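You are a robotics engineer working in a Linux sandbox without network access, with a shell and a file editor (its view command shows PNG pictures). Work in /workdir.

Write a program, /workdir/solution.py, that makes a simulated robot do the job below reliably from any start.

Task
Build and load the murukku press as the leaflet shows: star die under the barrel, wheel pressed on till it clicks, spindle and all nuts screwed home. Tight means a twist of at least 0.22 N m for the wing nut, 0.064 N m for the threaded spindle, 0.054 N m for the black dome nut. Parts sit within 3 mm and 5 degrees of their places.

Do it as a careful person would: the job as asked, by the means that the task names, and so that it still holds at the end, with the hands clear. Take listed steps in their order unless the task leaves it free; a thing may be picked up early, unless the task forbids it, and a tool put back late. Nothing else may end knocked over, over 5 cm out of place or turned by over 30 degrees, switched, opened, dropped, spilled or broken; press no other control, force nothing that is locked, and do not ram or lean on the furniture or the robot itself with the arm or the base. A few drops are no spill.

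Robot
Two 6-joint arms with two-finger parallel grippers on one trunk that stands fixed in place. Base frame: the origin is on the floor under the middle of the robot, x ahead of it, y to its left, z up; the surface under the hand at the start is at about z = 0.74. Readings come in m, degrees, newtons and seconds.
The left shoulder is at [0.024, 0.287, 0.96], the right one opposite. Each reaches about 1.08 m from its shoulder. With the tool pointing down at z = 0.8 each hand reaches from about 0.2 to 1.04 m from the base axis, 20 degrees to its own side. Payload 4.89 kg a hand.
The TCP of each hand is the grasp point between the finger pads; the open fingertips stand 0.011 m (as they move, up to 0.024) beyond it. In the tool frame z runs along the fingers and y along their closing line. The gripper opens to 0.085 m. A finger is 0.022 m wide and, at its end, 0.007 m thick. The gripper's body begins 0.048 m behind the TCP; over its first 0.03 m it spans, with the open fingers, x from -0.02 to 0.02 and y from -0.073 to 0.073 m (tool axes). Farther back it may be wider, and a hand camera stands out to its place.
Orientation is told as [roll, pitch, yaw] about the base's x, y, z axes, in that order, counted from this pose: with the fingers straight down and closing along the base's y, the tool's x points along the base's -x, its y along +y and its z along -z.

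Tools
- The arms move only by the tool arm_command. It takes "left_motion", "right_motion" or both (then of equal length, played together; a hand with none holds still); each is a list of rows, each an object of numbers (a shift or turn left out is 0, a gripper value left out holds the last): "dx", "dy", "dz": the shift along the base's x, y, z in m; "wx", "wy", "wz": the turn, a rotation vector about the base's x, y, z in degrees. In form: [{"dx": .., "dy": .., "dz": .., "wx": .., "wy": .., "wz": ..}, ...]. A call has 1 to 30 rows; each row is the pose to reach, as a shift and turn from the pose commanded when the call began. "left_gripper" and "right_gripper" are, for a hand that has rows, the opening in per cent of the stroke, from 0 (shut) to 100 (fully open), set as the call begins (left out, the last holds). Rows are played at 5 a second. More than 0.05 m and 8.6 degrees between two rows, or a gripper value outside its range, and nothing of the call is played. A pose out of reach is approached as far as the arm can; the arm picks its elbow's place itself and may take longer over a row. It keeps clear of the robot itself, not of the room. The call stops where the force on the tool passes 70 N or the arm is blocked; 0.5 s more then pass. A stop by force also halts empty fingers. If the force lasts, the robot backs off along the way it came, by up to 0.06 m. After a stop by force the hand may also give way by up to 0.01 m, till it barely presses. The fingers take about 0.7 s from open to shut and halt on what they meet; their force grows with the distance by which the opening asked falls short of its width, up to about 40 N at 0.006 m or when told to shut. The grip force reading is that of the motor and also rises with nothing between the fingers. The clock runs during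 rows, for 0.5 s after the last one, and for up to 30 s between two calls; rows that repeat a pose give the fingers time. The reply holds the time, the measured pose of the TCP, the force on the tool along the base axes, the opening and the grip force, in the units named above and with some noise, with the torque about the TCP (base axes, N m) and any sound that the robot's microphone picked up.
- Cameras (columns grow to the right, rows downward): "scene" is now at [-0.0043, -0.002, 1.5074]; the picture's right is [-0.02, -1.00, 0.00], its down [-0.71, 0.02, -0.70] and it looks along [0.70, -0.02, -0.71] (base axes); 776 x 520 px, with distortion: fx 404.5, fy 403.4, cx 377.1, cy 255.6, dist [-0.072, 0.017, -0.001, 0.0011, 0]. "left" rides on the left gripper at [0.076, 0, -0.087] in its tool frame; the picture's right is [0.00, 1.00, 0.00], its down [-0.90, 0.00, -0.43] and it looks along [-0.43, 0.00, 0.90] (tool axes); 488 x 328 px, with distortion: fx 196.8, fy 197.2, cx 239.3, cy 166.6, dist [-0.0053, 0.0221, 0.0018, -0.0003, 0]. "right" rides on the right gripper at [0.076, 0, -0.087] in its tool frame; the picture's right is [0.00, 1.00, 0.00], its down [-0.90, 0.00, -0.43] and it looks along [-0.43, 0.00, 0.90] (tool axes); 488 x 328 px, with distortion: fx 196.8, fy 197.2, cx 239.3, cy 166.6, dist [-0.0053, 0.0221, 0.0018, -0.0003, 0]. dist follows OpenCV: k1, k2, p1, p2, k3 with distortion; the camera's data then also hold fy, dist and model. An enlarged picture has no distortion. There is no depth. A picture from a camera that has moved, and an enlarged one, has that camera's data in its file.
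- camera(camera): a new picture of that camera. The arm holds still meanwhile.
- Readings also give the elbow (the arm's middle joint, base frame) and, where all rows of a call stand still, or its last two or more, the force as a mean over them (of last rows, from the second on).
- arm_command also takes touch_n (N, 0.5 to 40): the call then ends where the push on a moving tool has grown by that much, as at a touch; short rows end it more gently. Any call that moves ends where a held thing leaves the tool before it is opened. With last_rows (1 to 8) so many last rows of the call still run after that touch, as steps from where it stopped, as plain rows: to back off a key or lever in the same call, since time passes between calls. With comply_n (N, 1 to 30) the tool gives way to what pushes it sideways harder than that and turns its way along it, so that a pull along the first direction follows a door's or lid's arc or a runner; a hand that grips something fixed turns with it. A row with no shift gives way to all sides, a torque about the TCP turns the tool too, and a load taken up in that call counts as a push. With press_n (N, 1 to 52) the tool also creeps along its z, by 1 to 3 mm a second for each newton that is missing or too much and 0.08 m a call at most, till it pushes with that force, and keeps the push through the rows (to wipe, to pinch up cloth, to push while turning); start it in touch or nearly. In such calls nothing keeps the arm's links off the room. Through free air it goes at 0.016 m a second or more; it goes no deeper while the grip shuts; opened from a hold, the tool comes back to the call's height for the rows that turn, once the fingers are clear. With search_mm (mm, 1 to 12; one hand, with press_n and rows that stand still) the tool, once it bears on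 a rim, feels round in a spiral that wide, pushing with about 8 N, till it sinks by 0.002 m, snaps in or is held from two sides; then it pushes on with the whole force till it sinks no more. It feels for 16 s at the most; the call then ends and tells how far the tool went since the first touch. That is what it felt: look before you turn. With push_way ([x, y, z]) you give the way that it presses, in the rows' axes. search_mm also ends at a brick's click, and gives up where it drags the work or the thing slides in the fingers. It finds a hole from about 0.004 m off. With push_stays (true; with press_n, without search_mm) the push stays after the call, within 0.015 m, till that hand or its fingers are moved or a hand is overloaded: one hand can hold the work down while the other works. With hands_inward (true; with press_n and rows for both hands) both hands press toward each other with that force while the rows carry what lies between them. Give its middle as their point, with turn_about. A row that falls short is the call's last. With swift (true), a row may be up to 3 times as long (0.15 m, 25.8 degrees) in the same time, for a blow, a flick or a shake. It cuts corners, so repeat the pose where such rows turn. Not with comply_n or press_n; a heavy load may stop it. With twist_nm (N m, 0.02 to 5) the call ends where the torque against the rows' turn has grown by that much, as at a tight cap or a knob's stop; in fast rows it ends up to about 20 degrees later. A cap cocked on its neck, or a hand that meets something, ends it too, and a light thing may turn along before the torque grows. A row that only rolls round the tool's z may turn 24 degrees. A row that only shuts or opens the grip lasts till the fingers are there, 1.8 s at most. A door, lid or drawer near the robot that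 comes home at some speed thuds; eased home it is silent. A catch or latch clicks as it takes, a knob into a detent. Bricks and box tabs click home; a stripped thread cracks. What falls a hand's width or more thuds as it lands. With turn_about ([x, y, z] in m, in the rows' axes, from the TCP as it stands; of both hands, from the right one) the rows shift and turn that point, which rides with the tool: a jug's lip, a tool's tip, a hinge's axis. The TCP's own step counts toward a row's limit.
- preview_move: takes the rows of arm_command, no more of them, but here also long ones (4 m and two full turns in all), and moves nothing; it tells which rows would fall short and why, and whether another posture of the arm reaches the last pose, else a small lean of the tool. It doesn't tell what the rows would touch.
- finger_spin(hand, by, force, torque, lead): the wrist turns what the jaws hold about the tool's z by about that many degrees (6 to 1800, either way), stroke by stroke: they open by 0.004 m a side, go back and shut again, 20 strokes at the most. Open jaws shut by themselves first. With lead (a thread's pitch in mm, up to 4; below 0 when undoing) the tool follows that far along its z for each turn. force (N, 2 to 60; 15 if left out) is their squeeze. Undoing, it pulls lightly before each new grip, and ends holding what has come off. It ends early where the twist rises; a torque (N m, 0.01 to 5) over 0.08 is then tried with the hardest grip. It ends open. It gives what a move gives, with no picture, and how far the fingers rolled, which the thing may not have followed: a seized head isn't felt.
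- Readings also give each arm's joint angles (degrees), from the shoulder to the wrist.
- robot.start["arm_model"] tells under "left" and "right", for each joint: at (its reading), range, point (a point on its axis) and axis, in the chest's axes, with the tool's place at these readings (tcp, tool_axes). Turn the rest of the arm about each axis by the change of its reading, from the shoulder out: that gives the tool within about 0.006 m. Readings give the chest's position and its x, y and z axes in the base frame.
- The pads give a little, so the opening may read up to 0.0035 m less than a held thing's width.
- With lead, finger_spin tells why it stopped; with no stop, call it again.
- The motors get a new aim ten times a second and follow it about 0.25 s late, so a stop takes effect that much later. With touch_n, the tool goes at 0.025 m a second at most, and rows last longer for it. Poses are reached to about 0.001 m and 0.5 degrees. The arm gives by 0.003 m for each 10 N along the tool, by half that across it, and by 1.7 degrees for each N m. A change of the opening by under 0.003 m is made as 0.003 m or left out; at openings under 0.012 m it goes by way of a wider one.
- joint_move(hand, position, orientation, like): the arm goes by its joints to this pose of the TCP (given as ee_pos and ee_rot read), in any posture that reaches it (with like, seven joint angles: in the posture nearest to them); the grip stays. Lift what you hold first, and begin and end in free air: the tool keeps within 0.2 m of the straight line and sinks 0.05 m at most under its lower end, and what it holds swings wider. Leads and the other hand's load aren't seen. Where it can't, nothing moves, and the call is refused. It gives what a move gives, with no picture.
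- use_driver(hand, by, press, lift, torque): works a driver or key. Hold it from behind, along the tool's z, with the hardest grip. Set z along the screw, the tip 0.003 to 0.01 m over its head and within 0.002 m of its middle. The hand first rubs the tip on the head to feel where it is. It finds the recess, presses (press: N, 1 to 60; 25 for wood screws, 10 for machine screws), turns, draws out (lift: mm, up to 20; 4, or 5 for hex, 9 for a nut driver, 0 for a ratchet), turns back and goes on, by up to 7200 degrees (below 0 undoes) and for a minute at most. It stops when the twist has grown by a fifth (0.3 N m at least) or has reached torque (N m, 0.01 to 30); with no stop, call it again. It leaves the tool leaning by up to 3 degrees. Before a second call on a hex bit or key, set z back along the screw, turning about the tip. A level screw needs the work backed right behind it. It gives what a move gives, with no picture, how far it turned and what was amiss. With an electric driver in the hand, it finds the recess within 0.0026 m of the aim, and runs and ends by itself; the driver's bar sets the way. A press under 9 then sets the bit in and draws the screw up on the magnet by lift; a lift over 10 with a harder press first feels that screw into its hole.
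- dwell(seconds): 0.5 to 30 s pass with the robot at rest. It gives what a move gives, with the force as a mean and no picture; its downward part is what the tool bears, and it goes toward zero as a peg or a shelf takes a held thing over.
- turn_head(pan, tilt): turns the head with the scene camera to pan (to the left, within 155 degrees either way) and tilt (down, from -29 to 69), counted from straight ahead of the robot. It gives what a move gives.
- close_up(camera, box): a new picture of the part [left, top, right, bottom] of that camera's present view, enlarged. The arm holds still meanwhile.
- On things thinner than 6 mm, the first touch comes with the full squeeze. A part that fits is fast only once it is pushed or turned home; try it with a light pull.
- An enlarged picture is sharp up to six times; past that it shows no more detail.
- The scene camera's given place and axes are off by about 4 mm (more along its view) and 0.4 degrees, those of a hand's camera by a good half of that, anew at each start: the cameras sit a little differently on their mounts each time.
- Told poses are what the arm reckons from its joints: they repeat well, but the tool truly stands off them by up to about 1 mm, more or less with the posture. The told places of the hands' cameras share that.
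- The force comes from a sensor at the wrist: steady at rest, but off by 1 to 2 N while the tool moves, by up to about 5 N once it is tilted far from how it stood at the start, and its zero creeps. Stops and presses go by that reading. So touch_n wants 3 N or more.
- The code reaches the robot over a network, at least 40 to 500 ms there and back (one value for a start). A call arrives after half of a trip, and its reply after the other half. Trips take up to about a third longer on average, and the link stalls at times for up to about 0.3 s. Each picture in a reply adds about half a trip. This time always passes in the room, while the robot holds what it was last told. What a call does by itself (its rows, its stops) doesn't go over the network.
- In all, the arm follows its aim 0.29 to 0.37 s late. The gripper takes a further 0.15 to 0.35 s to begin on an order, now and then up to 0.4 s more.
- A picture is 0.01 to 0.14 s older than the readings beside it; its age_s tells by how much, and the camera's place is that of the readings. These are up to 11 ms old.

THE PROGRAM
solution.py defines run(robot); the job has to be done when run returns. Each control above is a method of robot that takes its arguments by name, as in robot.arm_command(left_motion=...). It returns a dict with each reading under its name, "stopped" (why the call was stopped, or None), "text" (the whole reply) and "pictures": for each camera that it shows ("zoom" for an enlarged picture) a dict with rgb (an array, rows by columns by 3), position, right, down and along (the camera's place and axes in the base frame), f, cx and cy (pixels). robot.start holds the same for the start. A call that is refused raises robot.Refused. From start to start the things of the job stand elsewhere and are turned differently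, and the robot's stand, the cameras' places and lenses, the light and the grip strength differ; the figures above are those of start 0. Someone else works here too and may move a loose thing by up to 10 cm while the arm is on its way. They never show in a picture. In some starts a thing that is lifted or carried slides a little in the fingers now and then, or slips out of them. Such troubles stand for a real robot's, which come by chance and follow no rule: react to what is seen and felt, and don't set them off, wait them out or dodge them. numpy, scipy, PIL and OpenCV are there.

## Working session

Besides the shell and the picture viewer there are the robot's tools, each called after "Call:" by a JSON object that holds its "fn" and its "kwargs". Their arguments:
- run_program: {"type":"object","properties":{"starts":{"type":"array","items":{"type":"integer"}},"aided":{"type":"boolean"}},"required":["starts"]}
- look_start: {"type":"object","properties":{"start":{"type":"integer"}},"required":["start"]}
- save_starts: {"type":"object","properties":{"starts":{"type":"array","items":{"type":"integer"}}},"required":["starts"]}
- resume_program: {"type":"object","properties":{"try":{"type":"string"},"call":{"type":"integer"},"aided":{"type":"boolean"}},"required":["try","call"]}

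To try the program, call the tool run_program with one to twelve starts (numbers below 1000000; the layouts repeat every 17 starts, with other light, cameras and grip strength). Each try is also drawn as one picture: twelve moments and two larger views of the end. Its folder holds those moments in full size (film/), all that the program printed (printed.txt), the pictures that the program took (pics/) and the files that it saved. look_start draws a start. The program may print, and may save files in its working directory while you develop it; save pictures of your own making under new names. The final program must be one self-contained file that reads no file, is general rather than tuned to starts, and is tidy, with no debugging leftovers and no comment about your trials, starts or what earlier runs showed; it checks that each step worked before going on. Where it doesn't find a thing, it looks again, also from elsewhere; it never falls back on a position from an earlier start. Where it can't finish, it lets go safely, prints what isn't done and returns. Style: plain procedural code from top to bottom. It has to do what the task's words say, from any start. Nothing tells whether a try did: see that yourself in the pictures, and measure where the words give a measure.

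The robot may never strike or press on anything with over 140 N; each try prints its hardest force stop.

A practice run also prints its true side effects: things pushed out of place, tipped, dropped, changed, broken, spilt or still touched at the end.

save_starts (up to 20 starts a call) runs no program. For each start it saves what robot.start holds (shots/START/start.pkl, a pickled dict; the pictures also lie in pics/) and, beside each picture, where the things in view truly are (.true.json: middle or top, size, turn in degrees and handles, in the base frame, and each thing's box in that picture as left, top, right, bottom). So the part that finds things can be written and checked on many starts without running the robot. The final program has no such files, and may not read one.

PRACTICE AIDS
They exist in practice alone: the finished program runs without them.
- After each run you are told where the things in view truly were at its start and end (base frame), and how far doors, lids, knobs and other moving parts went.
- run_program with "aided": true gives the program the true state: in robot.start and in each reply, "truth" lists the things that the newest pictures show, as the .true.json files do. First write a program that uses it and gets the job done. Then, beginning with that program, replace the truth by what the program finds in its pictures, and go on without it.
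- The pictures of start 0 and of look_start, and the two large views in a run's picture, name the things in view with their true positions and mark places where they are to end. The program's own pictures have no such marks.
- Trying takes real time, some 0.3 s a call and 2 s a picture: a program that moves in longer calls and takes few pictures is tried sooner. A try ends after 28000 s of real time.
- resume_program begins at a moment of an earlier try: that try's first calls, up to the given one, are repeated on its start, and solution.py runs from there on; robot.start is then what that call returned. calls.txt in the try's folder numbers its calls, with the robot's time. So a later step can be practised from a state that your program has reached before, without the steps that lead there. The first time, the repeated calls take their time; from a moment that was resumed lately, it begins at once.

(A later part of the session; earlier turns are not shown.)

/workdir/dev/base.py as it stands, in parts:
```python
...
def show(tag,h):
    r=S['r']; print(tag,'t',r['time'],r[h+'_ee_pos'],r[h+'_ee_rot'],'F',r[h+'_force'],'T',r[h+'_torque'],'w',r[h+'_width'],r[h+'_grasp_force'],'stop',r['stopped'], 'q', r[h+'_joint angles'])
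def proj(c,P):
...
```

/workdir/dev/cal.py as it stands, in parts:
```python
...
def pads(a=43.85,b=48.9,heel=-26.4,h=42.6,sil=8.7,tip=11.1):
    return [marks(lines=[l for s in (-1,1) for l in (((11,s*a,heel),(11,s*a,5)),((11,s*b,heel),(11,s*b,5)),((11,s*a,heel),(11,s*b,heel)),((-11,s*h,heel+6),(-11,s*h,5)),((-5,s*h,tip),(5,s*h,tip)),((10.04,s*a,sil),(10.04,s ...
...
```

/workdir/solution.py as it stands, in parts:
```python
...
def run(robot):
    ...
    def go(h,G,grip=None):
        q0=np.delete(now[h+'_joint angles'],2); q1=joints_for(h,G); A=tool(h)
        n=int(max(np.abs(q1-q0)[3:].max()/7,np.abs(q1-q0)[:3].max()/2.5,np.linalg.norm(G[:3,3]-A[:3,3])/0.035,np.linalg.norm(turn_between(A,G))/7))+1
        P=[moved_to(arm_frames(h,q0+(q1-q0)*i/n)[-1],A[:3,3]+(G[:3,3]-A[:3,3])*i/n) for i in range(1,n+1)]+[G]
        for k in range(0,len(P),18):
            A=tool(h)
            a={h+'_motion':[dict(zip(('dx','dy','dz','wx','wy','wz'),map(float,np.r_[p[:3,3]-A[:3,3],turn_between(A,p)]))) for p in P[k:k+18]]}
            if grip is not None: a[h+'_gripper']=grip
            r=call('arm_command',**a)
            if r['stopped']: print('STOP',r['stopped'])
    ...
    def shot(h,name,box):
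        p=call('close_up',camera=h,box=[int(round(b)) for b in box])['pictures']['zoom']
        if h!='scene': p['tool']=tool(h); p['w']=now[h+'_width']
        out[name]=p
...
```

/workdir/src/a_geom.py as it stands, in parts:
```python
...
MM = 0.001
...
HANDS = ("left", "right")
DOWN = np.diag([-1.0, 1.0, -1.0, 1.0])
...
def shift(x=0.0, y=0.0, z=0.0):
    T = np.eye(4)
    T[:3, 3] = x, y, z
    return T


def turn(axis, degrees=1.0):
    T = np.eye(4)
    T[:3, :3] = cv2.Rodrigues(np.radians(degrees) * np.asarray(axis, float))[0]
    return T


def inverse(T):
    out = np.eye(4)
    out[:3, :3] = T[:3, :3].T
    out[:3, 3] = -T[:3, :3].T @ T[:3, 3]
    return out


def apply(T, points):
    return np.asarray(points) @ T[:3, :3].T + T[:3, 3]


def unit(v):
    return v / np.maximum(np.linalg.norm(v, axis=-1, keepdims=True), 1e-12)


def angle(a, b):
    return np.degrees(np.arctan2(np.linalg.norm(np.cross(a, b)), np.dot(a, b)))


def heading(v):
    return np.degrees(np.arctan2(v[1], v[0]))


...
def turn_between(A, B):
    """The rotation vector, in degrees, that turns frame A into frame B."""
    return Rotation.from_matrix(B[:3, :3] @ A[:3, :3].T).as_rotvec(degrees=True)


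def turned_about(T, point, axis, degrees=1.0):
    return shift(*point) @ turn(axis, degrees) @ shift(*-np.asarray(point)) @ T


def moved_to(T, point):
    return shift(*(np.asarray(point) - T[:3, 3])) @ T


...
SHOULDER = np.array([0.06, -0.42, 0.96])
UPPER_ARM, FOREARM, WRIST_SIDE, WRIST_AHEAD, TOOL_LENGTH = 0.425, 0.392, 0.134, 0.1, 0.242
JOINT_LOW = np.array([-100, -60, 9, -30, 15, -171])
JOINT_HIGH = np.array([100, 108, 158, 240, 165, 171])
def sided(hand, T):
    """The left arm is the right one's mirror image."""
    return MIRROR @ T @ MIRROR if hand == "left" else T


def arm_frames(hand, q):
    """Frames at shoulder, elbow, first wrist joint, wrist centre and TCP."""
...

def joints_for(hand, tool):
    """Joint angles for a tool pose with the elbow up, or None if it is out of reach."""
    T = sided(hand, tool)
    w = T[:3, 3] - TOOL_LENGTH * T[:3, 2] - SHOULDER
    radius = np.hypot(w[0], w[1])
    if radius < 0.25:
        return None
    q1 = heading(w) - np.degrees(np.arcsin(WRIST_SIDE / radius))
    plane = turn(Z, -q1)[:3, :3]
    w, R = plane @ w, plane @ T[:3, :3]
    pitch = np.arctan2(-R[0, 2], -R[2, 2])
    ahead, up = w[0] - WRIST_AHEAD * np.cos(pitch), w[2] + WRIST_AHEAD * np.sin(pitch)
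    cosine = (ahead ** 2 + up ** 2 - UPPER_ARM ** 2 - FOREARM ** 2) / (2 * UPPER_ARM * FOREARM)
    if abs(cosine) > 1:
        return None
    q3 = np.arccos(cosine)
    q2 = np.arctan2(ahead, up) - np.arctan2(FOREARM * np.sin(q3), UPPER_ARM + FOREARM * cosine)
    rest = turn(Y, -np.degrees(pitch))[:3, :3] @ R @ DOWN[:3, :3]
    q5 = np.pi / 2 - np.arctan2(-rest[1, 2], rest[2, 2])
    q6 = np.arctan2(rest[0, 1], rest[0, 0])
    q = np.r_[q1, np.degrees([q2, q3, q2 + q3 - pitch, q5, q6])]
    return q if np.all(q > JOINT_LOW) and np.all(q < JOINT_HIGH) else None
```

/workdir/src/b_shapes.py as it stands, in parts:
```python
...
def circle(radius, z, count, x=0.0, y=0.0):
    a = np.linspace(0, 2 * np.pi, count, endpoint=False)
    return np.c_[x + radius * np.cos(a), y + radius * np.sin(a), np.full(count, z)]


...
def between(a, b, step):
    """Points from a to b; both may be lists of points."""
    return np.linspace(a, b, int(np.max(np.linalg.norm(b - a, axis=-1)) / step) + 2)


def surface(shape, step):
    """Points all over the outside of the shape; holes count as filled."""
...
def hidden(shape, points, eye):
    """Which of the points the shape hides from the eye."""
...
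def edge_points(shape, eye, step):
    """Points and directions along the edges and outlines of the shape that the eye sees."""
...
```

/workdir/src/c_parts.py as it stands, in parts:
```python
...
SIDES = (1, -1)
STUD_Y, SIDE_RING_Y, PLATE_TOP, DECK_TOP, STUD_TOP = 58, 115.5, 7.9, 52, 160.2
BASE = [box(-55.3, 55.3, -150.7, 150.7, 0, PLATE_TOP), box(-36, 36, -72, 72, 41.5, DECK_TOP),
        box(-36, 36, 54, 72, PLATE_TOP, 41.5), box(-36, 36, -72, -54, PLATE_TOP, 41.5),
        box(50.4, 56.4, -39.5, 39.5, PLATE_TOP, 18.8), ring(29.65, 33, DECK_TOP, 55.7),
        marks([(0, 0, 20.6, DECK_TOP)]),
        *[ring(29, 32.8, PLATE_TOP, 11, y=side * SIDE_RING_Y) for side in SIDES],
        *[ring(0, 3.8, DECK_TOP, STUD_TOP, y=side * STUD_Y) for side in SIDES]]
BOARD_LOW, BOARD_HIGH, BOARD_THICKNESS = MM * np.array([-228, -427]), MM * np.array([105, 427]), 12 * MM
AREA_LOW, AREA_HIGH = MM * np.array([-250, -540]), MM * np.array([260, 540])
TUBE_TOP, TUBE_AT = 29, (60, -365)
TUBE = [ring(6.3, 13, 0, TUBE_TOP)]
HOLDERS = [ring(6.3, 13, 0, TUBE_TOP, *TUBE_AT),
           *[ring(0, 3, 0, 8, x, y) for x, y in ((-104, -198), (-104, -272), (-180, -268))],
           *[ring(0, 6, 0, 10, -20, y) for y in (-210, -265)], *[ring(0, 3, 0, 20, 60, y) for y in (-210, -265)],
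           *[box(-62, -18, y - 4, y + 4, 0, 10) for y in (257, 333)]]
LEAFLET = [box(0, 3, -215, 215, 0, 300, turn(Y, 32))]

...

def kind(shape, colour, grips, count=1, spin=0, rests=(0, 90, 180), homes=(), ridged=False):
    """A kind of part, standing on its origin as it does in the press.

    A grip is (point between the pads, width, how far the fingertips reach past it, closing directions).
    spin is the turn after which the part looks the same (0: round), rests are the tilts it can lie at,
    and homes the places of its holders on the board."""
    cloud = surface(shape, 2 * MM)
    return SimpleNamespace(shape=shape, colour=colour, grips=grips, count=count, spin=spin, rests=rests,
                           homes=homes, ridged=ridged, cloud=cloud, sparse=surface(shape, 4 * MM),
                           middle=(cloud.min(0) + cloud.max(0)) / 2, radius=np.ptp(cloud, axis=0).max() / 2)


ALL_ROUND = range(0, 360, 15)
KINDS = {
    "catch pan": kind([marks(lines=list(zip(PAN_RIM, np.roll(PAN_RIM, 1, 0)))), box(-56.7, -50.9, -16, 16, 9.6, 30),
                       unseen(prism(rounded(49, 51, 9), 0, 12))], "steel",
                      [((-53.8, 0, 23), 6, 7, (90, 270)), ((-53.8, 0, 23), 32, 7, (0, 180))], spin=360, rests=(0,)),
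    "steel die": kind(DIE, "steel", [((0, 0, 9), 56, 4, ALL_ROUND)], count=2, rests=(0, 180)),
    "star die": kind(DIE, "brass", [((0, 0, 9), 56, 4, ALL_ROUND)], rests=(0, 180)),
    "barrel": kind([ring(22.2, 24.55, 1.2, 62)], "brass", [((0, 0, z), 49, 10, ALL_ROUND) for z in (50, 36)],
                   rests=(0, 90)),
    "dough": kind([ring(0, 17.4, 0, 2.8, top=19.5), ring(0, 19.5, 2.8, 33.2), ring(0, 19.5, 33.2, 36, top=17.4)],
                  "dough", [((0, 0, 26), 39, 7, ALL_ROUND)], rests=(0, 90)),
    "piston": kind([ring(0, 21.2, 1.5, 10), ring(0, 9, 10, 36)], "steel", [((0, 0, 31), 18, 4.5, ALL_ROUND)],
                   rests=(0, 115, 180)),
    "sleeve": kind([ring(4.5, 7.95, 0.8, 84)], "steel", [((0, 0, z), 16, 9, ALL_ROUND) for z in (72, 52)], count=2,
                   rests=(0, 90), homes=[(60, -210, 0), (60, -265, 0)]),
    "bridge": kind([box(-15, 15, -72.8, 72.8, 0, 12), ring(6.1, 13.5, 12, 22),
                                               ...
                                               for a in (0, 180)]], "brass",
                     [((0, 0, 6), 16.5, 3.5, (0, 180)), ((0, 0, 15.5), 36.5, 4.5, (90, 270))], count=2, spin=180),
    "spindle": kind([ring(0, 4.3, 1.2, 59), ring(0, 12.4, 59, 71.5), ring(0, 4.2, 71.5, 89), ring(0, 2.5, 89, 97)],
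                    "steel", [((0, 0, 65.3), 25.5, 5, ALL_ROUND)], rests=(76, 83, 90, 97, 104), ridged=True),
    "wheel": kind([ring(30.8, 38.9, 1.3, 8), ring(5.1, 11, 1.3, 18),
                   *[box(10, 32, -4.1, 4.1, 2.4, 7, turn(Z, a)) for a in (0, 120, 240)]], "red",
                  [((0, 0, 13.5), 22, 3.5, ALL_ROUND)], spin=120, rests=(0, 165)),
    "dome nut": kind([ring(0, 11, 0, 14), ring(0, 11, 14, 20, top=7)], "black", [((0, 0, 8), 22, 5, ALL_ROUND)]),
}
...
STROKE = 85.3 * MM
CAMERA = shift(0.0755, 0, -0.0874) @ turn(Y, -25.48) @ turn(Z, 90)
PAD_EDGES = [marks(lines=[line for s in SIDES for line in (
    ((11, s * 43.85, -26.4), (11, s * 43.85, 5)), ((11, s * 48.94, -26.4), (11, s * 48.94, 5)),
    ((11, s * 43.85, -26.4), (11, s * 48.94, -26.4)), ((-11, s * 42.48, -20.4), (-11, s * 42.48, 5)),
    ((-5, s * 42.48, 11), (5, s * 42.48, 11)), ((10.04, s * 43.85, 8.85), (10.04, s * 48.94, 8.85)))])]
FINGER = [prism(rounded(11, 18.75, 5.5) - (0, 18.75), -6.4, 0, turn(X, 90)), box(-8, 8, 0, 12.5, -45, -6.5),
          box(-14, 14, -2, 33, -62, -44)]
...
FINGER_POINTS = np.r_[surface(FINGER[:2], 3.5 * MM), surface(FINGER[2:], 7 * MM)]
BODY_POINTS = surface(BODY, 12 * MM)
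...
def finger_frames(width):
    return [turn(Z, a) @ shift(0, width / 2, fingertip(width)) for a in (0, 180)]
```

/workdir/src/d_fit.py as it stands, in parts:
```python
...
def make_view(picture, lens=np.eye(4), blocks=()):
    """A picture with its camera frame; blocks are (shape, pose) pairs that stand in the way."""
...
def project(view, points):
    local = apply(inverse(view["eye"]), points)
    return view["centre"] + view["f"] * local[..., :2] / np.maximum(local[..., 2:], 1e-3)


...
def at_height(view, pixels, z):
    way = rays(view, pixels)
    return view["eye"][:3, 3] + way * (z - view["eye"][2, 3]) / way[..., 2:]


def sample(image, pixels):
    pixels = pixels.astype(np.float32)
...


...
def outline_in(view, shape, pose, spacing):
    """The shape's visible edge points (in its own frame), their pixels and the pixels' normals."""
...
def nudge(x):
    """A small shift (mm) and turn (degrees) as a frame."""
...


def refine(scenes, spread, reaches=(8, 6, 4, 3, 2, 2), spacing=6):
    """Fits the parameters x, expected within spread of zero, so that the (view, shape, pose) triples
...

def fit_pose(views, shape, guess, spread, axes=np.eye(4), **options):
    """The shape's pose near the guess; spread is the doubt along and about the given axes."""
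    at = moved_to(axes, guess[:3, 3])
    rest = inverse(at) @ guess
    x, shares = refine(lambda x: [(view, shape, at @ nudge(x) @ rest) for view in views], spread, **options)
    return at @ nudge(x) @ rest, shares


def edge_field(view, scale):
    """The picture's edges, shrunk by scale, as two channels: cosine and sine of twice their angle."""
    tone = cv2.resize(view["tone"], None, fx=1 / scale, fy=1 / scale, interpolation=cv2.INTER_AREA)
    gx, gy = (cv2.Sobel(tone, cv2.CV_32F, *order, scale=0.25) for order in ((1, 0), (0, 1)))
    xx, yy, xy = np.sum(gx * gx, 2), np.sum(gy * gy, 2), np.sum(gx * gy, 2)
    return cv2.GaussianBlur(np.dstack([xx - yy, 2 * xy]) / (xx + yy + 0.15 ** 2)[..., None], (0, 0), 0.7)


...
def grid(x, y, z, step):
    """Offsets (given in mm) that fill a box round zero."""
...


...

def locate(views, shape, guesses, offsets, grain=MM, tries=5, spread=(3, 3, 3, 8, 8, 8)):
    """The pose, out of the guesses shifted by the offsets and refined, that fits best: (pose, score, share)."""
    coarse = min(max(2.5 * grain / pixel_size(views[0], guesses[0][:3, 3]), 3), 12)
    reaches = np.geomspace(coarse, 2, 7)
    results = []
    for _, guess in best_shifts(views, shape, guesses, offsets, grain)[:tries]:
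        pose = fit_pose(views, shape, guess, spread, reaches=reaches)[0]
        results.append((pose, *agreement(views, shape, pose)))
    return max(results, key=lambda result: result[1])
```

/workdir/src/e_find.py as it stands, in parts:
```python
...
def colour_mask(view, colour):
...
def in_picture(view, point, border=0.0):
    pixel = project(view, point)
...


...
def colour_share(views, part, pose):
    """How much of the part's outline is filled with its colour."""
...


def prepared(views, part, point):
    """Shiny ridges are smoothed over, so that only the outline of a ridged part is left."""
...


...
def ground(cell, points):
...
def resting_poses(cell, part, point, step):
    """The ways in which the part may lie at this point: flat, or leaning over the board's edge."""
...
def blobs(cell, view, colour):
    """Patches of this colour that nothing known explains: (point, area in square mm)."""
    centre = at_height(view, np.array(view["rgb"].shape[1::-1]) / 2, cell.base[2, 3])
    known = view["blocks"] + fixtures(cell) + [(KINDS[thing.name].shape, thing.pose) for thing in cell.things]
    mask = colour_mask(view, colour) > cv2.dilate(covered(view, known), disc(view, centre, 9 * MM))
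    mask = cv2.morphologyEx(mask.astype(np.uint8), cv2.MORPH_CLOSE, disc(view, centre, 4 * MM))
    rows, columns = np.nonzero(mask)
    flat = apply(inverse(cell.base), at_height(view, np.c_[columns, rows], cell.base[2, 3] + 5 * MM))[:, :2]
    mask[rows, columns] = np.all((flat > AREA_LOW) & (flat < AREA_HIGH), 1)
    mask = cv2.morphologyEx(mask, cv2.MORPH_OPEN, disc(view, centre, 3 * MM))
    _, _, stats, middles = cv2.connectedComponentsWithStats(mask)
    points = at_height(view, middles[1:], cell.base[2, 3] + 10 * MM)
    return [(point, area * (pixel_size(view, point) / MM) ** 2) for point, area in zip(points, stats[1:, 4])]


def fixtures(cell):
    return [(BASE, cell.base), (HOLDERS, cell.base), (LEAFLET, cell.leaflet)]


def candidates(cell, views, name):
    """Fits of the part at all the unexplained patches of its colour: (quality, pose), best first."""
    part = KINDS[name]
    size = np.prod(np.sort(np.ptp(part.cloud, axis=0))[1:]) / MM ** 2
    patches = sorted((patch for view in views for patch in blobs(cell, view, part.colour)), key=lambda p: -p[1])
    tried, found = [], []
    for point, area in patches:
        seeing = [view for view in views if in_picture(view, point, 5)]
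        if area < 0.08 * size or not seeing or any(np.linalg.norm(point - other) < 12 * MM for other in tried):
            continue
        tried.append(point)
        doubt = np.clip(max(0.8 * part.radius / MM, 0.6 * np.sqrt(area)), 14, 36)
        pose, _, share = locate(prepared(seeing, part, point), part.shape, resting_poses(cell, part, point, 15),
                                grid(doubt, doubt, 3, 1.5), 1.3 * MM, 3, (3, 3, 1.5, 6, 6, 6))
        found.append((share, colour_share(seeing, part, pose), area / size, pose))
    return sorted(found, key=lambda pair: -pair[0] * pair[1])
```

```bash
cd /workdir && python3 - <<'E'
s=open('src/c_parts.py').read()
s=s.replace("LEAFLET = [box(0, 3, -215, 215, 0, 300, turn(Y, 32))]","LEAFLET = [box(0, 1, -214, 214, 0, 306)]")
open('src/c_parts.py','w').write(s)
s=open('src/d_fit.py').read()
a=s.index('def fit_pose('); b=s.index('def edge_field(')
s=s[:a]+'''def fit_pose(views, shape, guess, spread, frame=None, reaches=(8, 6, 4, 3, 2, 2)):
    """The shape's pose near the guess; spread is the doubt along and about the frame's axes.
    The shape may swell a little, so that its size in a picture doesn't count for too much."""
    points = edge_points(shape, Z, 5 * MM)[0]
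    middle, size = points.mean(0), np.ptp(points, axis=0).max()
    at = shift(*apply(guess, middle)) if frame is None else moved_to(frame, frame[:3, 3] + (
        apply(guess, middle) - guess[:3, 3]) * np.allclose(frame[:3, 3], guess[:3, 3]))
    rest = inverse(at) @ guess

    def scenes(x):
        swell = shift(*middle) @ np.diag([1 + x[6] * MM / size] * 3 + [1]) @ shift(*-middle)
        return [(view, shape, at @ nudge(x) @ rest @ swell) for view in views]

    return at @ nudge(refine(scenes, [*spread, 0.25], reaches)[0]) @ rest


'''+s[b:]
s=s.replace('''    at = shift(*apply(guess, middle)) if frame is None else moved_to(frame, frame[:3, 3] + (
        apply(guess, middle) - guess[:3, 3]) * np.allclose(frame[:3, 3], guess[:3, 3]))
    rest = inverse(at) @ guess
''','''    at = guess @ (shift(*middle) if frame is None else frame)
    at = shift(*at[:3, 3]) if frame is None else at
    rest = inverse(at) @ guess
''').replace('''    at = guess @ (shift(*middle) if frame is None else frame)
    at = shift(*at[:3, 3]) if frame is None else at
''','''    at = shift(*apply(guess, middle)) if frame is None else guess @ frame
''').replace("spread is the doubt along and about the frame's axes.\n    The shape may swell a little, so that its size in a picture doesn't count for too much.","spread is the doubt along and about the axes of the frame\n    (given on the shape), else of the room. The shape may swell a little, so that its size in a\n    picture doesn't count for too much.")
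s=s.replace("spread=(3, 3, 3, 8, 8, 8)):","spread=(3, 3, 3, 8, 8, 8), frame=None):").replace("pose = fit_pose(views, shape, guess, spread, reaches=reaches)[0]","pose = fit_pose(views, shape, guess, spread, frame, reaches)")
open('src/d_fit.py','w').write(s)
s=open('src/e_find.py').read()
s=s.replace('''        found.append((share, colour_share(seeing, part, pose), area / size, pose))
    return sorted(found, key=lambda pair: -pair[0] * pair[1])
''','''        found.append((share * min(colour_share(seeing, part, pose) / part.fill, 1), pose))
    return sorted(found, key=lambda pair: -pair[0])


def middle_of(thing):
    return apply(thing.pose, KINDS[thing.name].middle)


def add_thing(cell, name, pose):
    """Notes a part that was seen, unless a known one is in that place."""
    thing = SimpleNamespace(name=name, pose=pose, fitted=False)
    if all(np.linalg.norm(middle_of(other) - middle_of(thing)) > 15 * MM for other in cell.things):
        cell.things.append(thing)


def missing(cell, name):
    return KINDS[name].count - sum(thing.name == name for thing in cell.things)


def spot_parts(cell, views):
    """Looks in the pictures for all the parts whose places aren't known: on their holders, then anywhere."""
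    for name, part in KINDS.items():
        for home in (cell.base @ shift(*MM * np.array(home)) for home in part.homes):
            seeing = [view for view in views if in_picture(view, apply(home, part.middle), 10)]
            if seeing and missing(cell, name):
                pose, _, share = locate(seeing, part.shape, [home], grid(3, 3, 0, 1), spread=(2, 2, 1, 1, 1, 2))
                if share > 0.45:
                    add_thing(cell, name, pose)
    for name in sorted(KINDS, key=lambda name: -len(KINDS[name].cloud)):
        for quality, pose in candidates(cell, views, name) if missing(cell, name) else ():
            if quality > 0.42 and missing(cell, name):
                add_thing(cell, name, pose)
''')
s=s.replace('''def fixtures(cell):
    return [(BASE, cell.base), (HOLDERS, cell.base), (LEAFLET, cell.leaflet)]
''','''def scenery(cell, without=None):
    """All that is known to stand on the table, as (shape, pose) pairs."""
    return [(BASE, cell.base), (HOLDERS, cell.base), (LEAFLET, cell.leaflet)] + [
        (KINDS[thing.name].shape, thing.pose) for thing in cell.things if thing is not without]
''').replace('''    known = view["blocks"] + fixtures(cell) + [(KINDS[thing.name].shape, thing.pose) for thing in cell.things]
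''','''    known = view["blocks"] + scenery(cell)
''')
open('src/e_find.py','w').write(s)
s=open('src/c_parts.py').read()
s=s.replace("homes=(), ridged=False):","homes=(), fill=0.9, ridged=False):").replace("homes=homes, ridged=ridged,","homes=homes, fill=fill, ridged=ridged,")
s=s.replace("rests=(0, 180)),\n    \"barrel\"","rests=(0, 180), fill=0.7),\n    \"barrel\"").replace("                   rests=(0, 90)),\n    \"dough\"","                   rests=(0, 90), fill=0.6),\n    \"dough\"").replace("ALL_ROUND)], rests=(0, 90)),\n    \"piston\"","ALL_ROUND)], rests=(0, 90), fill=0.75),\n    \"piston\"")
s=s.replace("count=2, spin=180),","count=2, spin=180,\n                     fill=0.55),").replace("104), ridged=True)","104), fill=0.75,\n                    ridged=True)").replace("spin=120, rests=(0, 165))","spin=120, rests=(0, 165), fill=0.55)").replace("22, 5, ALL_ROUND)]),","22, 5, ALL_ROUND)],\n                     fill=0.45),").replace("rests=(0, 90), homes=[(60, -210, 0), (60, -265, 0)])","rests=(0, 90), homes=[(60, -210, 0), (60, -265, 0)], fill=0.5)")
open('src/c_parts.py','w').write(s)
E
cat > src/f_move.py <<'E'
# ---------------------------------------------------------------- moving

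class Trouble(Exception):
    """Something didn't go as it should."""


PARKED = {"left": shift(0.42, 0.55, 1.12) @ DOWN, "right": shift(0.42, -0.55, 1.12) @ DOWN}
ROW_KEYS = ("dx", "dy", "dz", "wx", "wy", "wz")
AMPLE = 20 * MM


def tool_of(cell, hand):
    T = shift(*cell.now[hand + "_ee_pos"])
    T[:3, :3] = Rotation.from_euler("xyz", cell.now[hand + "_ee_rot"], degrees=True).as_matrix()
    return T @ DOWN


def width_of(cell, hand):
    return cell.now[hand + "_width"]


def play(cell, hand, rows, width=None, **options):
    """One call of the arm; gives the reason for a stop, if there was one."""
    options[hand + "_motion"] = [dict(zip(ROW_KEYS, map(float, row))) for row in rows]
    if width is not None:
        options[hand + "_gripper"] = float(np.interp(width / MM, (0, 20.8, 43.2, 85.3), (0, 25, 50, 100)))
    cell.now = cell.robot.arm_command(**options)
    return cell.now["stopped"]


def follow(cell, hand, poses, width=None, **options):
    while poses:
        start = tool_of(cell, hand)
        rows = [np.r_[pose[:3, 3] - start[:3, 3], turn_between(start, pose)] for pose in poses[:30]]
        rows = list(itertools.takewhile(lambda row: np.linalg.norm(row[3:]) < 110, rows))
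        stop = play(cell, hand, rows, width, **options)
        if stop:
            return stop
        poses, width = poses[len(rows):], None
    return None


def straight(A, B, step, degrees=6):
    """Poses along the straight way from A to B."""
    way, rotation = B[:3, 3] - A[:3, 3], turn_between(A, B)
    count = int(max(np.linalg.norm(way) / step, np.linalg.norm(rotation) / degrees)) + 1
    return [shift(*share * way) @ turned_about(A, A[:3, 3], share * rotation)
            for share in np.arange(1, count + 1) / count]


def slide(cell, hand, *goals, step=12 * MM, **options):
    """Moves straight to each of the goals in turn."""
    corners = [tool_of(cell, hand), *goals]
    return follow(cell, hand, [pose for A, B in zip(corners, goals) for pose in straight(A, B, step) + [B]], **options)


def set_width(cell, hand, width):
    play(cell, hand, [np.zeros(6)], width)


def obstacles(cell, without=()):
    clouds = [apply(thing.pose, KINDS[thing.name].cloud) for thing in cell.things if not any(
        thing is other for other in without)]
    return cKDTree(np.concatenate([cell.fixed] + clouds), balanced_tree=False, compact_nodes=False)


def clearance(cell, tree, hand, tool, width, load=np.zeros((0, 3))):
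    """The room to spare round the arm, its gripper and the points of its load; below 0 it won't do."""
    q = joints_for(hand, tool)
    if q is None:
        return -1.0
    _, elbow, wrist, centre, _ = (T[:3, 3] for T in arm_frames(hand, q))
    side = unit(np.cross(Z, centre * 0 + wrist - sided(hand, shift(*SHOULDER))[:3, 3])) * (1 if hand == "right" else -1)
    knee = wrist + WRIST_SIDE * side
    links = [(elbow, wrist), (wrist - 0.02 * side, knee), (knee + 0.2 * (knee - centre), centre),
             (centre - 0.02 * tool[:3, 2], centre + 0.07 * tool[:3, 2])]
    groups = [(apply(tool, np.concatenate([apply(frame, FINGER_POINTS) for frame in finger_frames(width)])), 1.6 * MM),
              (apply(tool, BODY_POINTS), 9 * MM), (apply(tool, load), 1.6 * MM),
              (np.concatenate([between(a, b, 0.03) for a, b in links]), 60 * MM)]
    room = min(np.min(points[:, 2] - ground(cell, points), initial=1) - margin for points, margin in groups)
    for points, margin in groups:
        if room > 0 and len(points):
            room = min(room, tree.query(points, distance_upper_bound=margin + min(room, AMPLE))[0].min() - margin)
    return min(room, AMPLE)


def leg(hand, A, B):
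    """Poses close together from A to B, turning as the joints would, and straight if the arm's reach allows."""
    start, end = joints_for(hand, A, 8), joints_for(hand, B, 8)
    count = int(max(np.linalg.norm(B[:3, 3] - A[:3, 3]) / (10 * MM), np.abs(end - start).sum() / 3.4)) + 1
    shares = np.arange(1, count + 1) / count
    swung = [arm_frames(hand, start + share * (end - start))[-1] for share in shares]
    direct = [moved_to(T, A[:3, 3] + share * (B[:3, 3] - A[:3, 3])) for T, share in zip(swung, shares)]
    return direct if all(joints_for(hand, T) is not None for T in direct[::3]) else swung


def raised(hand, tool, height, front=None):
    """The tool at this height, drawn back to the front line if one is given, and as far as its reach needs."""
    home = unit((sided(hand, shift(*SHOULDER))[:3, 3] - tool[:3, 3]) * (1, 1, 0))
    x, y, _ = tool[:3, 3]
    poses = (moved_to(tool, (min(x, front or x), y, height) + back * home) for back in np.arange(0, 0.2, 0.02))
    return next((pose for pose in poses if joints_for(hand, pose) is not None), tool)


def rows_along(start, legs):
    """Thins the poses of the legs out to rows, with a pause at each corner."""
    rows = [start]
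    for poses in legs:
        for pose, after in zip(poses, poses[1:]):
            if (np.linalg.norm(after[:3, 3] - rows[-1][:3, 3]) > 40 * MM
                    or np.linalg.norm(turn_between(rows[-1], after)) > 7):
                rows.append(pose)
        rows += [poses[-1]] * 2
    return rows[1:]


def travel(cell, hand, goal, width=None):
    """Takes the hand, with what it holds, to the goal by the shortest way that keeps clear of everything."""
    other = HANDS[hand == "left"]
    if goal is not PARKED[hand] and np.linalg.norm(tool_of(cell, other)[:3, 3] - PARKED[other][:3, 3]) > 0.02:
        travel(cell, other, PARKED[other])
    start, held = tool_of(cell, hand), cell.held if cell.held and cell.held.hand == hand else None
    if joints_for(hand, start, 8) is None or joints_for(hand, goal, 8) is None:
        raise Trouble("a pose is out of reach")
    tree = obstacles(cell, [held.thing] if held else [])
    load = apply(inverse(held.grasp), KINDS[held.thing.name].sparse) if held else np.zeros((0, 3))
    opening = max(width_of(cell, hand), width or 0)
    ends = min(clearance(cell, tree, hand, pose, opening, load) for pose in (start, goal))
    routes = [[start, goal]]
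    for rise in (0, 0.03, 0.07, 0.12, 0.18):
        height, front = max(start[2, 3], goal[2, 3]) + rise, cell.base[0, 3] - 0.16
        up, over = (raised(hand, pose, height) for pose in (start, goal))
        before = [raised(hand, pose, height, front) for pose in (start, goal)]
        routes += [[start, up, over, goal], [start, up, *before, over, goal]]
    best = (np.inf, None)
    for route in routes:
        corners = [B for A, B in zip([None] + route, route) if A is None or not np.allclose(A, B, atol=1e-5)]
        cost = sum(np.linalg.norm(B[:3, 3] - A[:3, 3]) + 0.02 for A, B in zip(corners, corners[1:]))
        legs = [leg(hand, A, B) for A, B in zip(corners, corners[1:])] if cost < best[0] else []
        for pose in itertools.chain(*legs):
            room = clearance(cell, tree, hand, pose, opening, load)
            cost += np.inf if room < min(ends - MM, 0) else 0.1 * (1 - max(room, 0) / AMPLE) ** 2
            if cost >= best[0]:
                break
        best = min(best, (cost, legs), key=lambda pair: pair[0])
    if best[1] is None:
        raise Trouble("there is no clear way for the arm")
    stop = follow(cell, hand, rows_along(start, best[1]), width) if best[1] else None
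    if stop:
        raise Trouble(f"the arm was stopped on its way ({stop})")


E
python3 - <<'E'
s=open('/workdir/src/a_geom.py').read()
s=s.replace('''def joints_for(hand, tool):
    """Joint angles for a tool pose with the elbow up, or None if it is out of reach."""''','''def joints_for(hand, tool, leeway=0):
    """Joint angles for a tool pose with the elbow up, or None if it is out of reach."""''').replace("np.all(q > JOINT_LOW) and np.all(q < JOINT_HIGH)","np.all(q > JOINT_LOW - leeway) and np.all(q < JOINT_HIGH + leeway)")
open('/workdir/src/a_geom.py','w').write(s)
s=open('/workdir/src/f_move.py').read()
s=s.replace('''    side = unit(np.cross(Z, centre * 0 + wrist - sided(hand, shift(*SHOULDER))[:3, 3])) * (1 if hand == "right" else -1)
''','''    side = frames[0][:3, 1] * (1 if hand == "right" else -1)
''').replace('''    _, elbow, wrist, centre, _ = (T[:3, 3] for T in arm_frames(hand, q))
''','''    frames = arm_frames(hand, q)
    elbow, wrist, centre = (T[:3, 3] for T in frames[1:4])
''')
open('/workdir/src/f_move.py','w').write(s)
E
cat > src/g_look.py <<'E'
# ---------------------------------------------------------------- looking

HAND_PICTURE = {"f": 197.0, "centre": np.array([239.3, 166.6]), "rgb": np.zeros((328, 488, 0))}


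def box_round(view, points):
    """The part of the view, in its proportions, that shows these points."""
    size = np.array(view["rgb"].shape[1::-1]) - 1
    pixels = np.clip(project(view, points), 0, size)
    half = size / 2 * np.clip(np.max(np.ptp(pixels, axis=0) / size), 1 / 6, 1)
    middle = np.clip((pixels.min(0) + pixels.max(0)) / 2, half, size - half)
    return [int(round(value)) for value in (*(middle - half), *(middle + half))]


def gripper_blocks(tool, width):
    return [(FINGER, tool @ frame) for frame in finger_frames(width)]


def photo(cell, hand, points, without=None):
    """An enlarged picture of the points from the hand's camera."""
    tool = tool_of(cell, hand)
    frame = box_round(HAND_PICTURE | {"eye": tool @ CAMERA @ cell.lens[hand]}, points)
    picture = cell.robot.close_up(camera=hand, box=frame)["pictures"]["zoom"]
    return make_view(picture, cell.lens[hand], gripper_blocks(tool, width_of(cell, hand)))


def around(point, size):
    return point + size * np.r_[np.eye(3), -np.eye(3)]


def calibrate(cell, hand):
    """Finds how the camera sits on its mount, from where it sees the open finger pads."""
    if width_of(cell, hand) < STROKE - MM:
        set_width(cell, hand, STROKE)
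    tool = tool_of(cell, hand)
    views = [photo(cell, hand, around(apply(tool, MM * np.array([5, side * 46, -8])), 27 * MM)) | {"blocks": []}
             for side in SIDES]
    guesses = [tool @ shift(z=z * MM) for z in (-6, -3, 0, 3, 6)]
    seen, _, share = locate(views, PAD_EDGES, guesses, grid(6, 5, 1.5, 0.5), 0.4 * MM, 5, (2, 2, 3, 0.2, 0.2, 0.2),
                            CAMERA)
    if share < 0.6:
        raise Trouble(f"the {hand} camera doesn't show its fingers")
    cell.lens[hand] = inverse(views[0]["eye"]) @ tool @ inverse(seen) @ views[0]["eye"]


def scene_view(cell, points=None):
    picture = cell.robot.camera(camera="scene")["pictures"]["scene"]
    if points is not None:
        picture = cell.robot.close_up(camera="scene", box=box_round(make_view(picture), points))["pictures"]["zoom"]
    return make_view(picture)


def find_base(cell, mat_height):
    """The green base and the leaflet's stand, as the head sees them."""
    view = scene_view(cell, [(x, y, mat_height) for x in (0.5, 1.1) for y in (-0.55, 0.55)])
    _, _, stats, middles = cv2.connectedComponentsWithStats(colour_mask(view, "green").astype(np.uint8))
    for patch in np.argsort(-stats[1:, 4])[:4] + 1:
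        point = at_height(view, middles[patch], mat_height + 20 * MM) - 20 * MM * Z
        guesses = [shift(*point) @ turn(Z, yaw) for yaw in range(-45, 46, 5)]
        base, _, share = locate([view], BASE, guesses, grid(30, 30, 0, 2), 2 * MM, 3, (5, 5, 1, 0.1, 0.1, 4))
        if share > 0.5:
            cell.base = base
            view = scene_view(cell, apply(base, [(0.1, -0.5, 0), (0.1, 0.6, 0), (0.45, 0.6, 0.3)]))
            guesses = [base @ shift(0.2, y, -0.009) @ turn(Z, yaw) @ turn(Y, 32)
                       for y in (-0.25, 0, 0.25) for yaw in range(-30, 31, 5)]
            cell.leaflet = locate([view], LEAFLET, guesses, grid(100, 140, 0, 5), 5 * MM, 6, (10, 10, 0.1, 0.1, 3, 5))[0]
            return True
    return False


def note_fixtures(cell):
    cell.fixed = np.r_[apply(cell.base, surface(BASE + HOLDERS, 2 * MM)), apply(cell.leaflet, surface(LEAFLET, 5 * MM))]


def take_bearings(cell):
    for hand in HANDS:
        calibrate(cell, hand)
        follow(cell, hand, rows_along(tool_of(cell, hand), [leg(hand, tool_of(cell, hand), PARKED[hand])]))
    for pan in (None, 0, 25, -25):
        if pan is not None:
            cell.now = cell.robot.turn_head(pan=pan, tilt=45)
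        if find_base(cell, TABLE_HEIGHT + BOARD_THICKNESS):
            break
    else:
        raise Trouble("the base of the press isn't to be seen")
    note_fixtures(cell)


def survey(cell, back=0.135, height=0.33, stations=(0.42, 0.14)):
    """Both hands fly over the board; gives their pictures."""
    views = []
    for hand, side in zip(HANDS, SIDES):
        for y in side * np.array(stations):
            spot = apply(cell.base, (-back, y, height))
            poses = (moved_to(turn(Y, -lean) @ DOWN, spot) for lean in range(4, 50, 4))
            travel(cell, hand, next(pose for pose in poses if joints_for(hand, pose) is not None), STROKE)
            for ends in ((-0.28, -0.04), (-0.1, 0.2)):
                views.append(photo(cell, hand, apply(cell.base, [(x, y + dy, 0) for x in ends for dy in (-0.2, 0.2)])))
    return views


def viewpoints(cell, hand, points, without):
    """Two poses from which the hand's camera sees the points well, and from different sides."""
    middle, tree, blocks = points.mean(0), obstacles(cell), scenery(cell, without)
    choices = []
    for slant, side in [(8, 180)] + list(itertools.product((22, 38), (180, 140, 220, 100, 260, 50, 310))):
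        way = (turn(Z, side) @ turn(Y, slant))[:3, 2]
        shown = np.mean(~np.any([hidden(shape, apply(inverse(pose), points), apply(inverse(pose), middle + 0.3 * way))
                                 for shape, pose in blocks], 0))
        for distance, lean in itertools.product((0.23, 0.28, 0.34, 0.42), (-10, 0, 10, 20, 30)):
            tool = turn(Y, -lean) @ DOWN
            tool = moved_to(tool, middle + distance * way - (tool @ CAMERA)[:3, 3])
            u, v = project(HAND_PICTURE | {"eye": tool @ CAMERA}, middle)
            if 80 < u < 400 and 55 < v < 190 and clearance(cell, tree, hand, tool, STROKE) > 12 * MM:
                choices.append((shown - 1.5 * distance - 0.001 * abs(side - 180), way, tool))
                break
    pairs = [(a[0] + b[0] + 0.02 * min(angle(a[1], b[1]), 32), a[2], b[2]) for a, b in itertools.combinations(choices, 2)]
    if not pairs:
        raise Trouble("there is no place to look from")
    here = tool_of(cell, hand)[:3, 3]
    return sorted(max(pairs, key=lambda pair: pair[0])[1:], key=lambda tool: np.linalg.norm(tool[:3, 3] - here))


def nearer_hand(cell, point):
    """The hand on the point's side; near the middle, the one that is at work."""
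    busy = [hand for hand in HANDS if np.linalg.norm(tool_of(cell, hand)[:3, 3] - PARKED[hand][:3, 3]) > 0.02]
    return busy[0] if busy and abs(point[1]) < 0.08 else HANDS[int(point[1] < 0)]


def two_views(cell, points, size, without=None, hand=None):
    middle = points.mean(0)
    hand, views = hand or nearer_hand(cell, middle), []
    for tool in viewpoints(cell, hand, points, without):
        travel(cell, hand, tool, STROKE)
        view = photo(cell, hand, around(middle, size))
        views.append(view | {"blocks": view["blocks"] + scenery(cell, without)})
    return views


def views_of(cell, thing):
    part = KINDS[thing.name]
    points = apply(thing.pose, part.sparse[::len(part.sparse) // 40])
    return prepared(two_views(cell, points, part.radius + 16 * MM, thing), part, middle_of(thing))


def read_slots(views, die):
    """Notes whether a steel die has slots rather than holes, and lays its y axis along them."""
    span = MM * np.arange(-16, 16.1, 0.25)
    floor = apply(die.pose, np.dstack([*np.meshgrid(span, span), np.full((len(span),) * 2, 3 * MM)]))
    view = max(views, key=lambda view: unit(view["eye"][:3, 3] - die.pose[:3, 3]) @ die.pose[:3, 2])
    gy, gx = np.gradient(sample(view["tone"], project(view, floor)).mean(2))
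    inside = np.hypot(*np.meshgrid(span, span)) < 16 * MM
    grain = np.sum((gx + 1j * gy)[inside] ** 2) / np.sum((gx ** 2 + gy ** 2)[inside])
    die.slotted = abs(grain) > 0.5
    die.pose = die.pose @ turn(Z, np.degrees(np.angle(grain)) / 2)


def inspect(cell, thing):
    """Measures a loose part from close by; False if it isn't where it was thought to be."""
    part, views = KINDS[thing.name], views_of(cell, thing)
    guesses = [thing.pose] + resting_poses(cell, part, middle_of(thing), 10)
    pose, _, share = locate(views, part.shape, guesses, grid(10, 10, 6, 1), MM, 6)
    if share < (0.3 if part.ridged else 0.45):
        return False
    thing.pose = pose
    if thing.name == "steel die":
        read_slots(views, thing)
    return True


def find(cell, name):
    """A loose part of this kind, freshly measured. One that isn't in its place is searched for."""
    searches = [{}, {"back": 0.04, "height": 0.31, "stations": (0.5, 0.27, 0.04)},
                {"back": 0.24, "height": 0.3, "stations": (0.33, 0.05)}]
    while True:
        for thing in [thing for thing in cell.things if thing.name == name and not thing.fitted]:
            if inspect(cell, thing):
                return thing
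            cell.things = [other for other in cell.things if other is not thing]
        if not searches:
            raise Trouble(f"the {name} isn't to be found")
        spot_parts(cell, survey(cell, **searches.pop(0)))


def measure_base(cell, hand):
    views = two_views(cell, apply(cell.base, MM * circle(40, DECK_TOP + 5, 12)), 0.1, hand=hand)
    return [view | {"blocks": view["blocks"][:2]} for view in views]


E
sed -i 's/^TUBE_TOP, TUBE_AT = 29/TABLE_HEIGHT = 0.74\nTUBE_TOP, TUBE_AT = 29/' src/c_parts.py
cat > dev/hooks.py <<'E'

# ======== DEV HOOKS
import pickle,time,base64,os,zlib
np.set_printoptions(precision=2,suppress=True,linewidth=170)
_D=SimpleNamespace(cell=None,n=0,log=open('log.txt','w'),rec=[],k=0)
def L(*a):
    print(f"[{_D.n}|{_D.cell.now['time']:.0f}s]" if _D.cell else '',*a,file=_D.log,flush=True)
def rel(T):
    R=inverse(_D.cell.base)@T if getattr(_D.cell,'base',None) is not None else T
    return f"{(R[:3,3]*1000).round(1)} tilt {angle(R[:3,2],Z):.1f} dir {heading(R[:3,2]):.0f} yaw {heading(R[:3,0]):.0f}"
class _Robot:
    def __init__(s,r): s.r=r; s.start=r.start; s.Refused=r.Refused
    def __getattr__(s,k):
        def f(**a):
            r=getattr(s.r,k)(**a); _D.n+=1
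            if k not in('close_up','camera','preview_move'):
                h='left' if 'left_motion' in a or a.get('hand')=='left' else 'right'
                o={x:y for x,y in a.items() if 'motion' not in x}
                if r['stopped'] or set(o)-{h+'_gripper'} or len(a.get(h+'_motion',[]))==1 or 'sound' in r['text'].lower() or 'heard' in r['text'].lower():
                    b=_D.cell.base[:3,3] if getattr(_D.cell,'base',None) is not None else 0
                    extra=[l for l in r['text'].split('\n') if not l.startswith(('time','left_','right_','chest','head'))]
                    L('   >',k[:3],h[0],len(a.get(h+'_motion',[])),{x.replace(h+'_',''):np.round(y,3).tolist() for x,y in o.items()},((np.array(r[h+'_ee_pos'])-b)*1000).round(1),np.array(r[h+'_ee_rot']),'F',np.array(r[h+'_force']),'T',np.array(r[h+'_torque']),'w',round(r[h+'_width']*1000,1),r[h+'_grasp_force'],' '.join(extra)[:260])
            return r
        return f
_locate=locate
def locate(views,shape,guesses,offsets,*a,**k):
    t0=time.time(); res=_locate(views,shape,guesses,offsets,*a,**k)
    who=sys._getframe(1).f_code.co_name
    if who not in('candidates','spot_parts'):
        name=([n for n,p in KINDS.items() if p.shape is shape]+['-'])[0]
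        L(' locate',who,name,rel(res[0]),f'share {res[2]:.2f} moved {np.linalg.norm(res[0][:3,3]-guesses[0][:3,3])*1000:.1f}mm {np.linalg.norm(turn_between(res[0],guesses[0])):.1f}deg {time.time()-t0:.1f}s')
        ims=[]
        for v in views[:3]:
            im=v['rgb'].copy(); _,px,_=outline_in(v,shape,res[0],6)
            for u,w in px: cv2.circle(im,(int(round(u*8)),int(round(w*8))),6,(0,255,0),-1,cv2.LINE_AA,3)
            ims.append(cv2.resize(im,(488,327)))
        _D.k+=1; cv2.imwrite(f'fit_{_D.n:04d}_{_D.k:03d}_{who}_{name.replace(" ","")}.jpg',np.hstack(ims)[:,:,::-1])
        if KEEP: _D.rec.append((who,name,[{x:v[x] for x in('rgb','eye','f','centre')}|{'blocks':v['blocks']} for v in views],guesses[0],res[0],res[2],_D.n))
    return res
import sys,traceback
def save(tag):
    c=_D.cell; pickle.dump({k:v for k,v in vars(c).items() if k not in('robot','now','fixed')},open(f'state_{_D.n:04d}_{tag}.pkl','wb'))
def dev_cell(robot):
    c=new_cell(_Robot(robot)); _D.cell=c
    if STATE:
        vars(c).update(pickle.loads(zlib.decompress(base64.b64decode(STATE)))); note_fixtures(c); _D.n=FIRST
    return c
def run(robot):
    c=dev_cell(robot)
    try: dev_main(c)
    except Exception: L(traceback.format_exc()); print(traceback.format_exc()[-700:])
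    finally:
        if KEEP: pickle.dump(_D.rec,open('rec.pkl','wb'))
E
cat > dev/build.py <<'E'
"build.py [main.py [state.pkl]] [keep]: with no arguments the final program"
import sys,glob,base64,zlib,re
a=[x for x in sys.argv[1:] if x!='keep']
s=''.join(open(f).read() for f in sorted(glob.glob('/workdir/src/*.py'))).rstrip()+'\n'
if a:
    st=base64.b64encode(zlib.compress(open(a[1],'rb').read())).decode() if len(a)>1 else ''
    first=int(re.search(r'state_(\d+)',a[1]).group(1)) if st else 0
    s+=f'\nKEEP={"keep" in sys.argv}\nSTATE="{st}"\nFIRST={first}\n'+open('/workdir/dev/hooks.py').read()+open(a[0]).read()
compile(s,'s','exec'); open('/workdir/solution.py','w').write(s); print(len(s.split('\n')),'lines')
E
```

```text
(no output)
```

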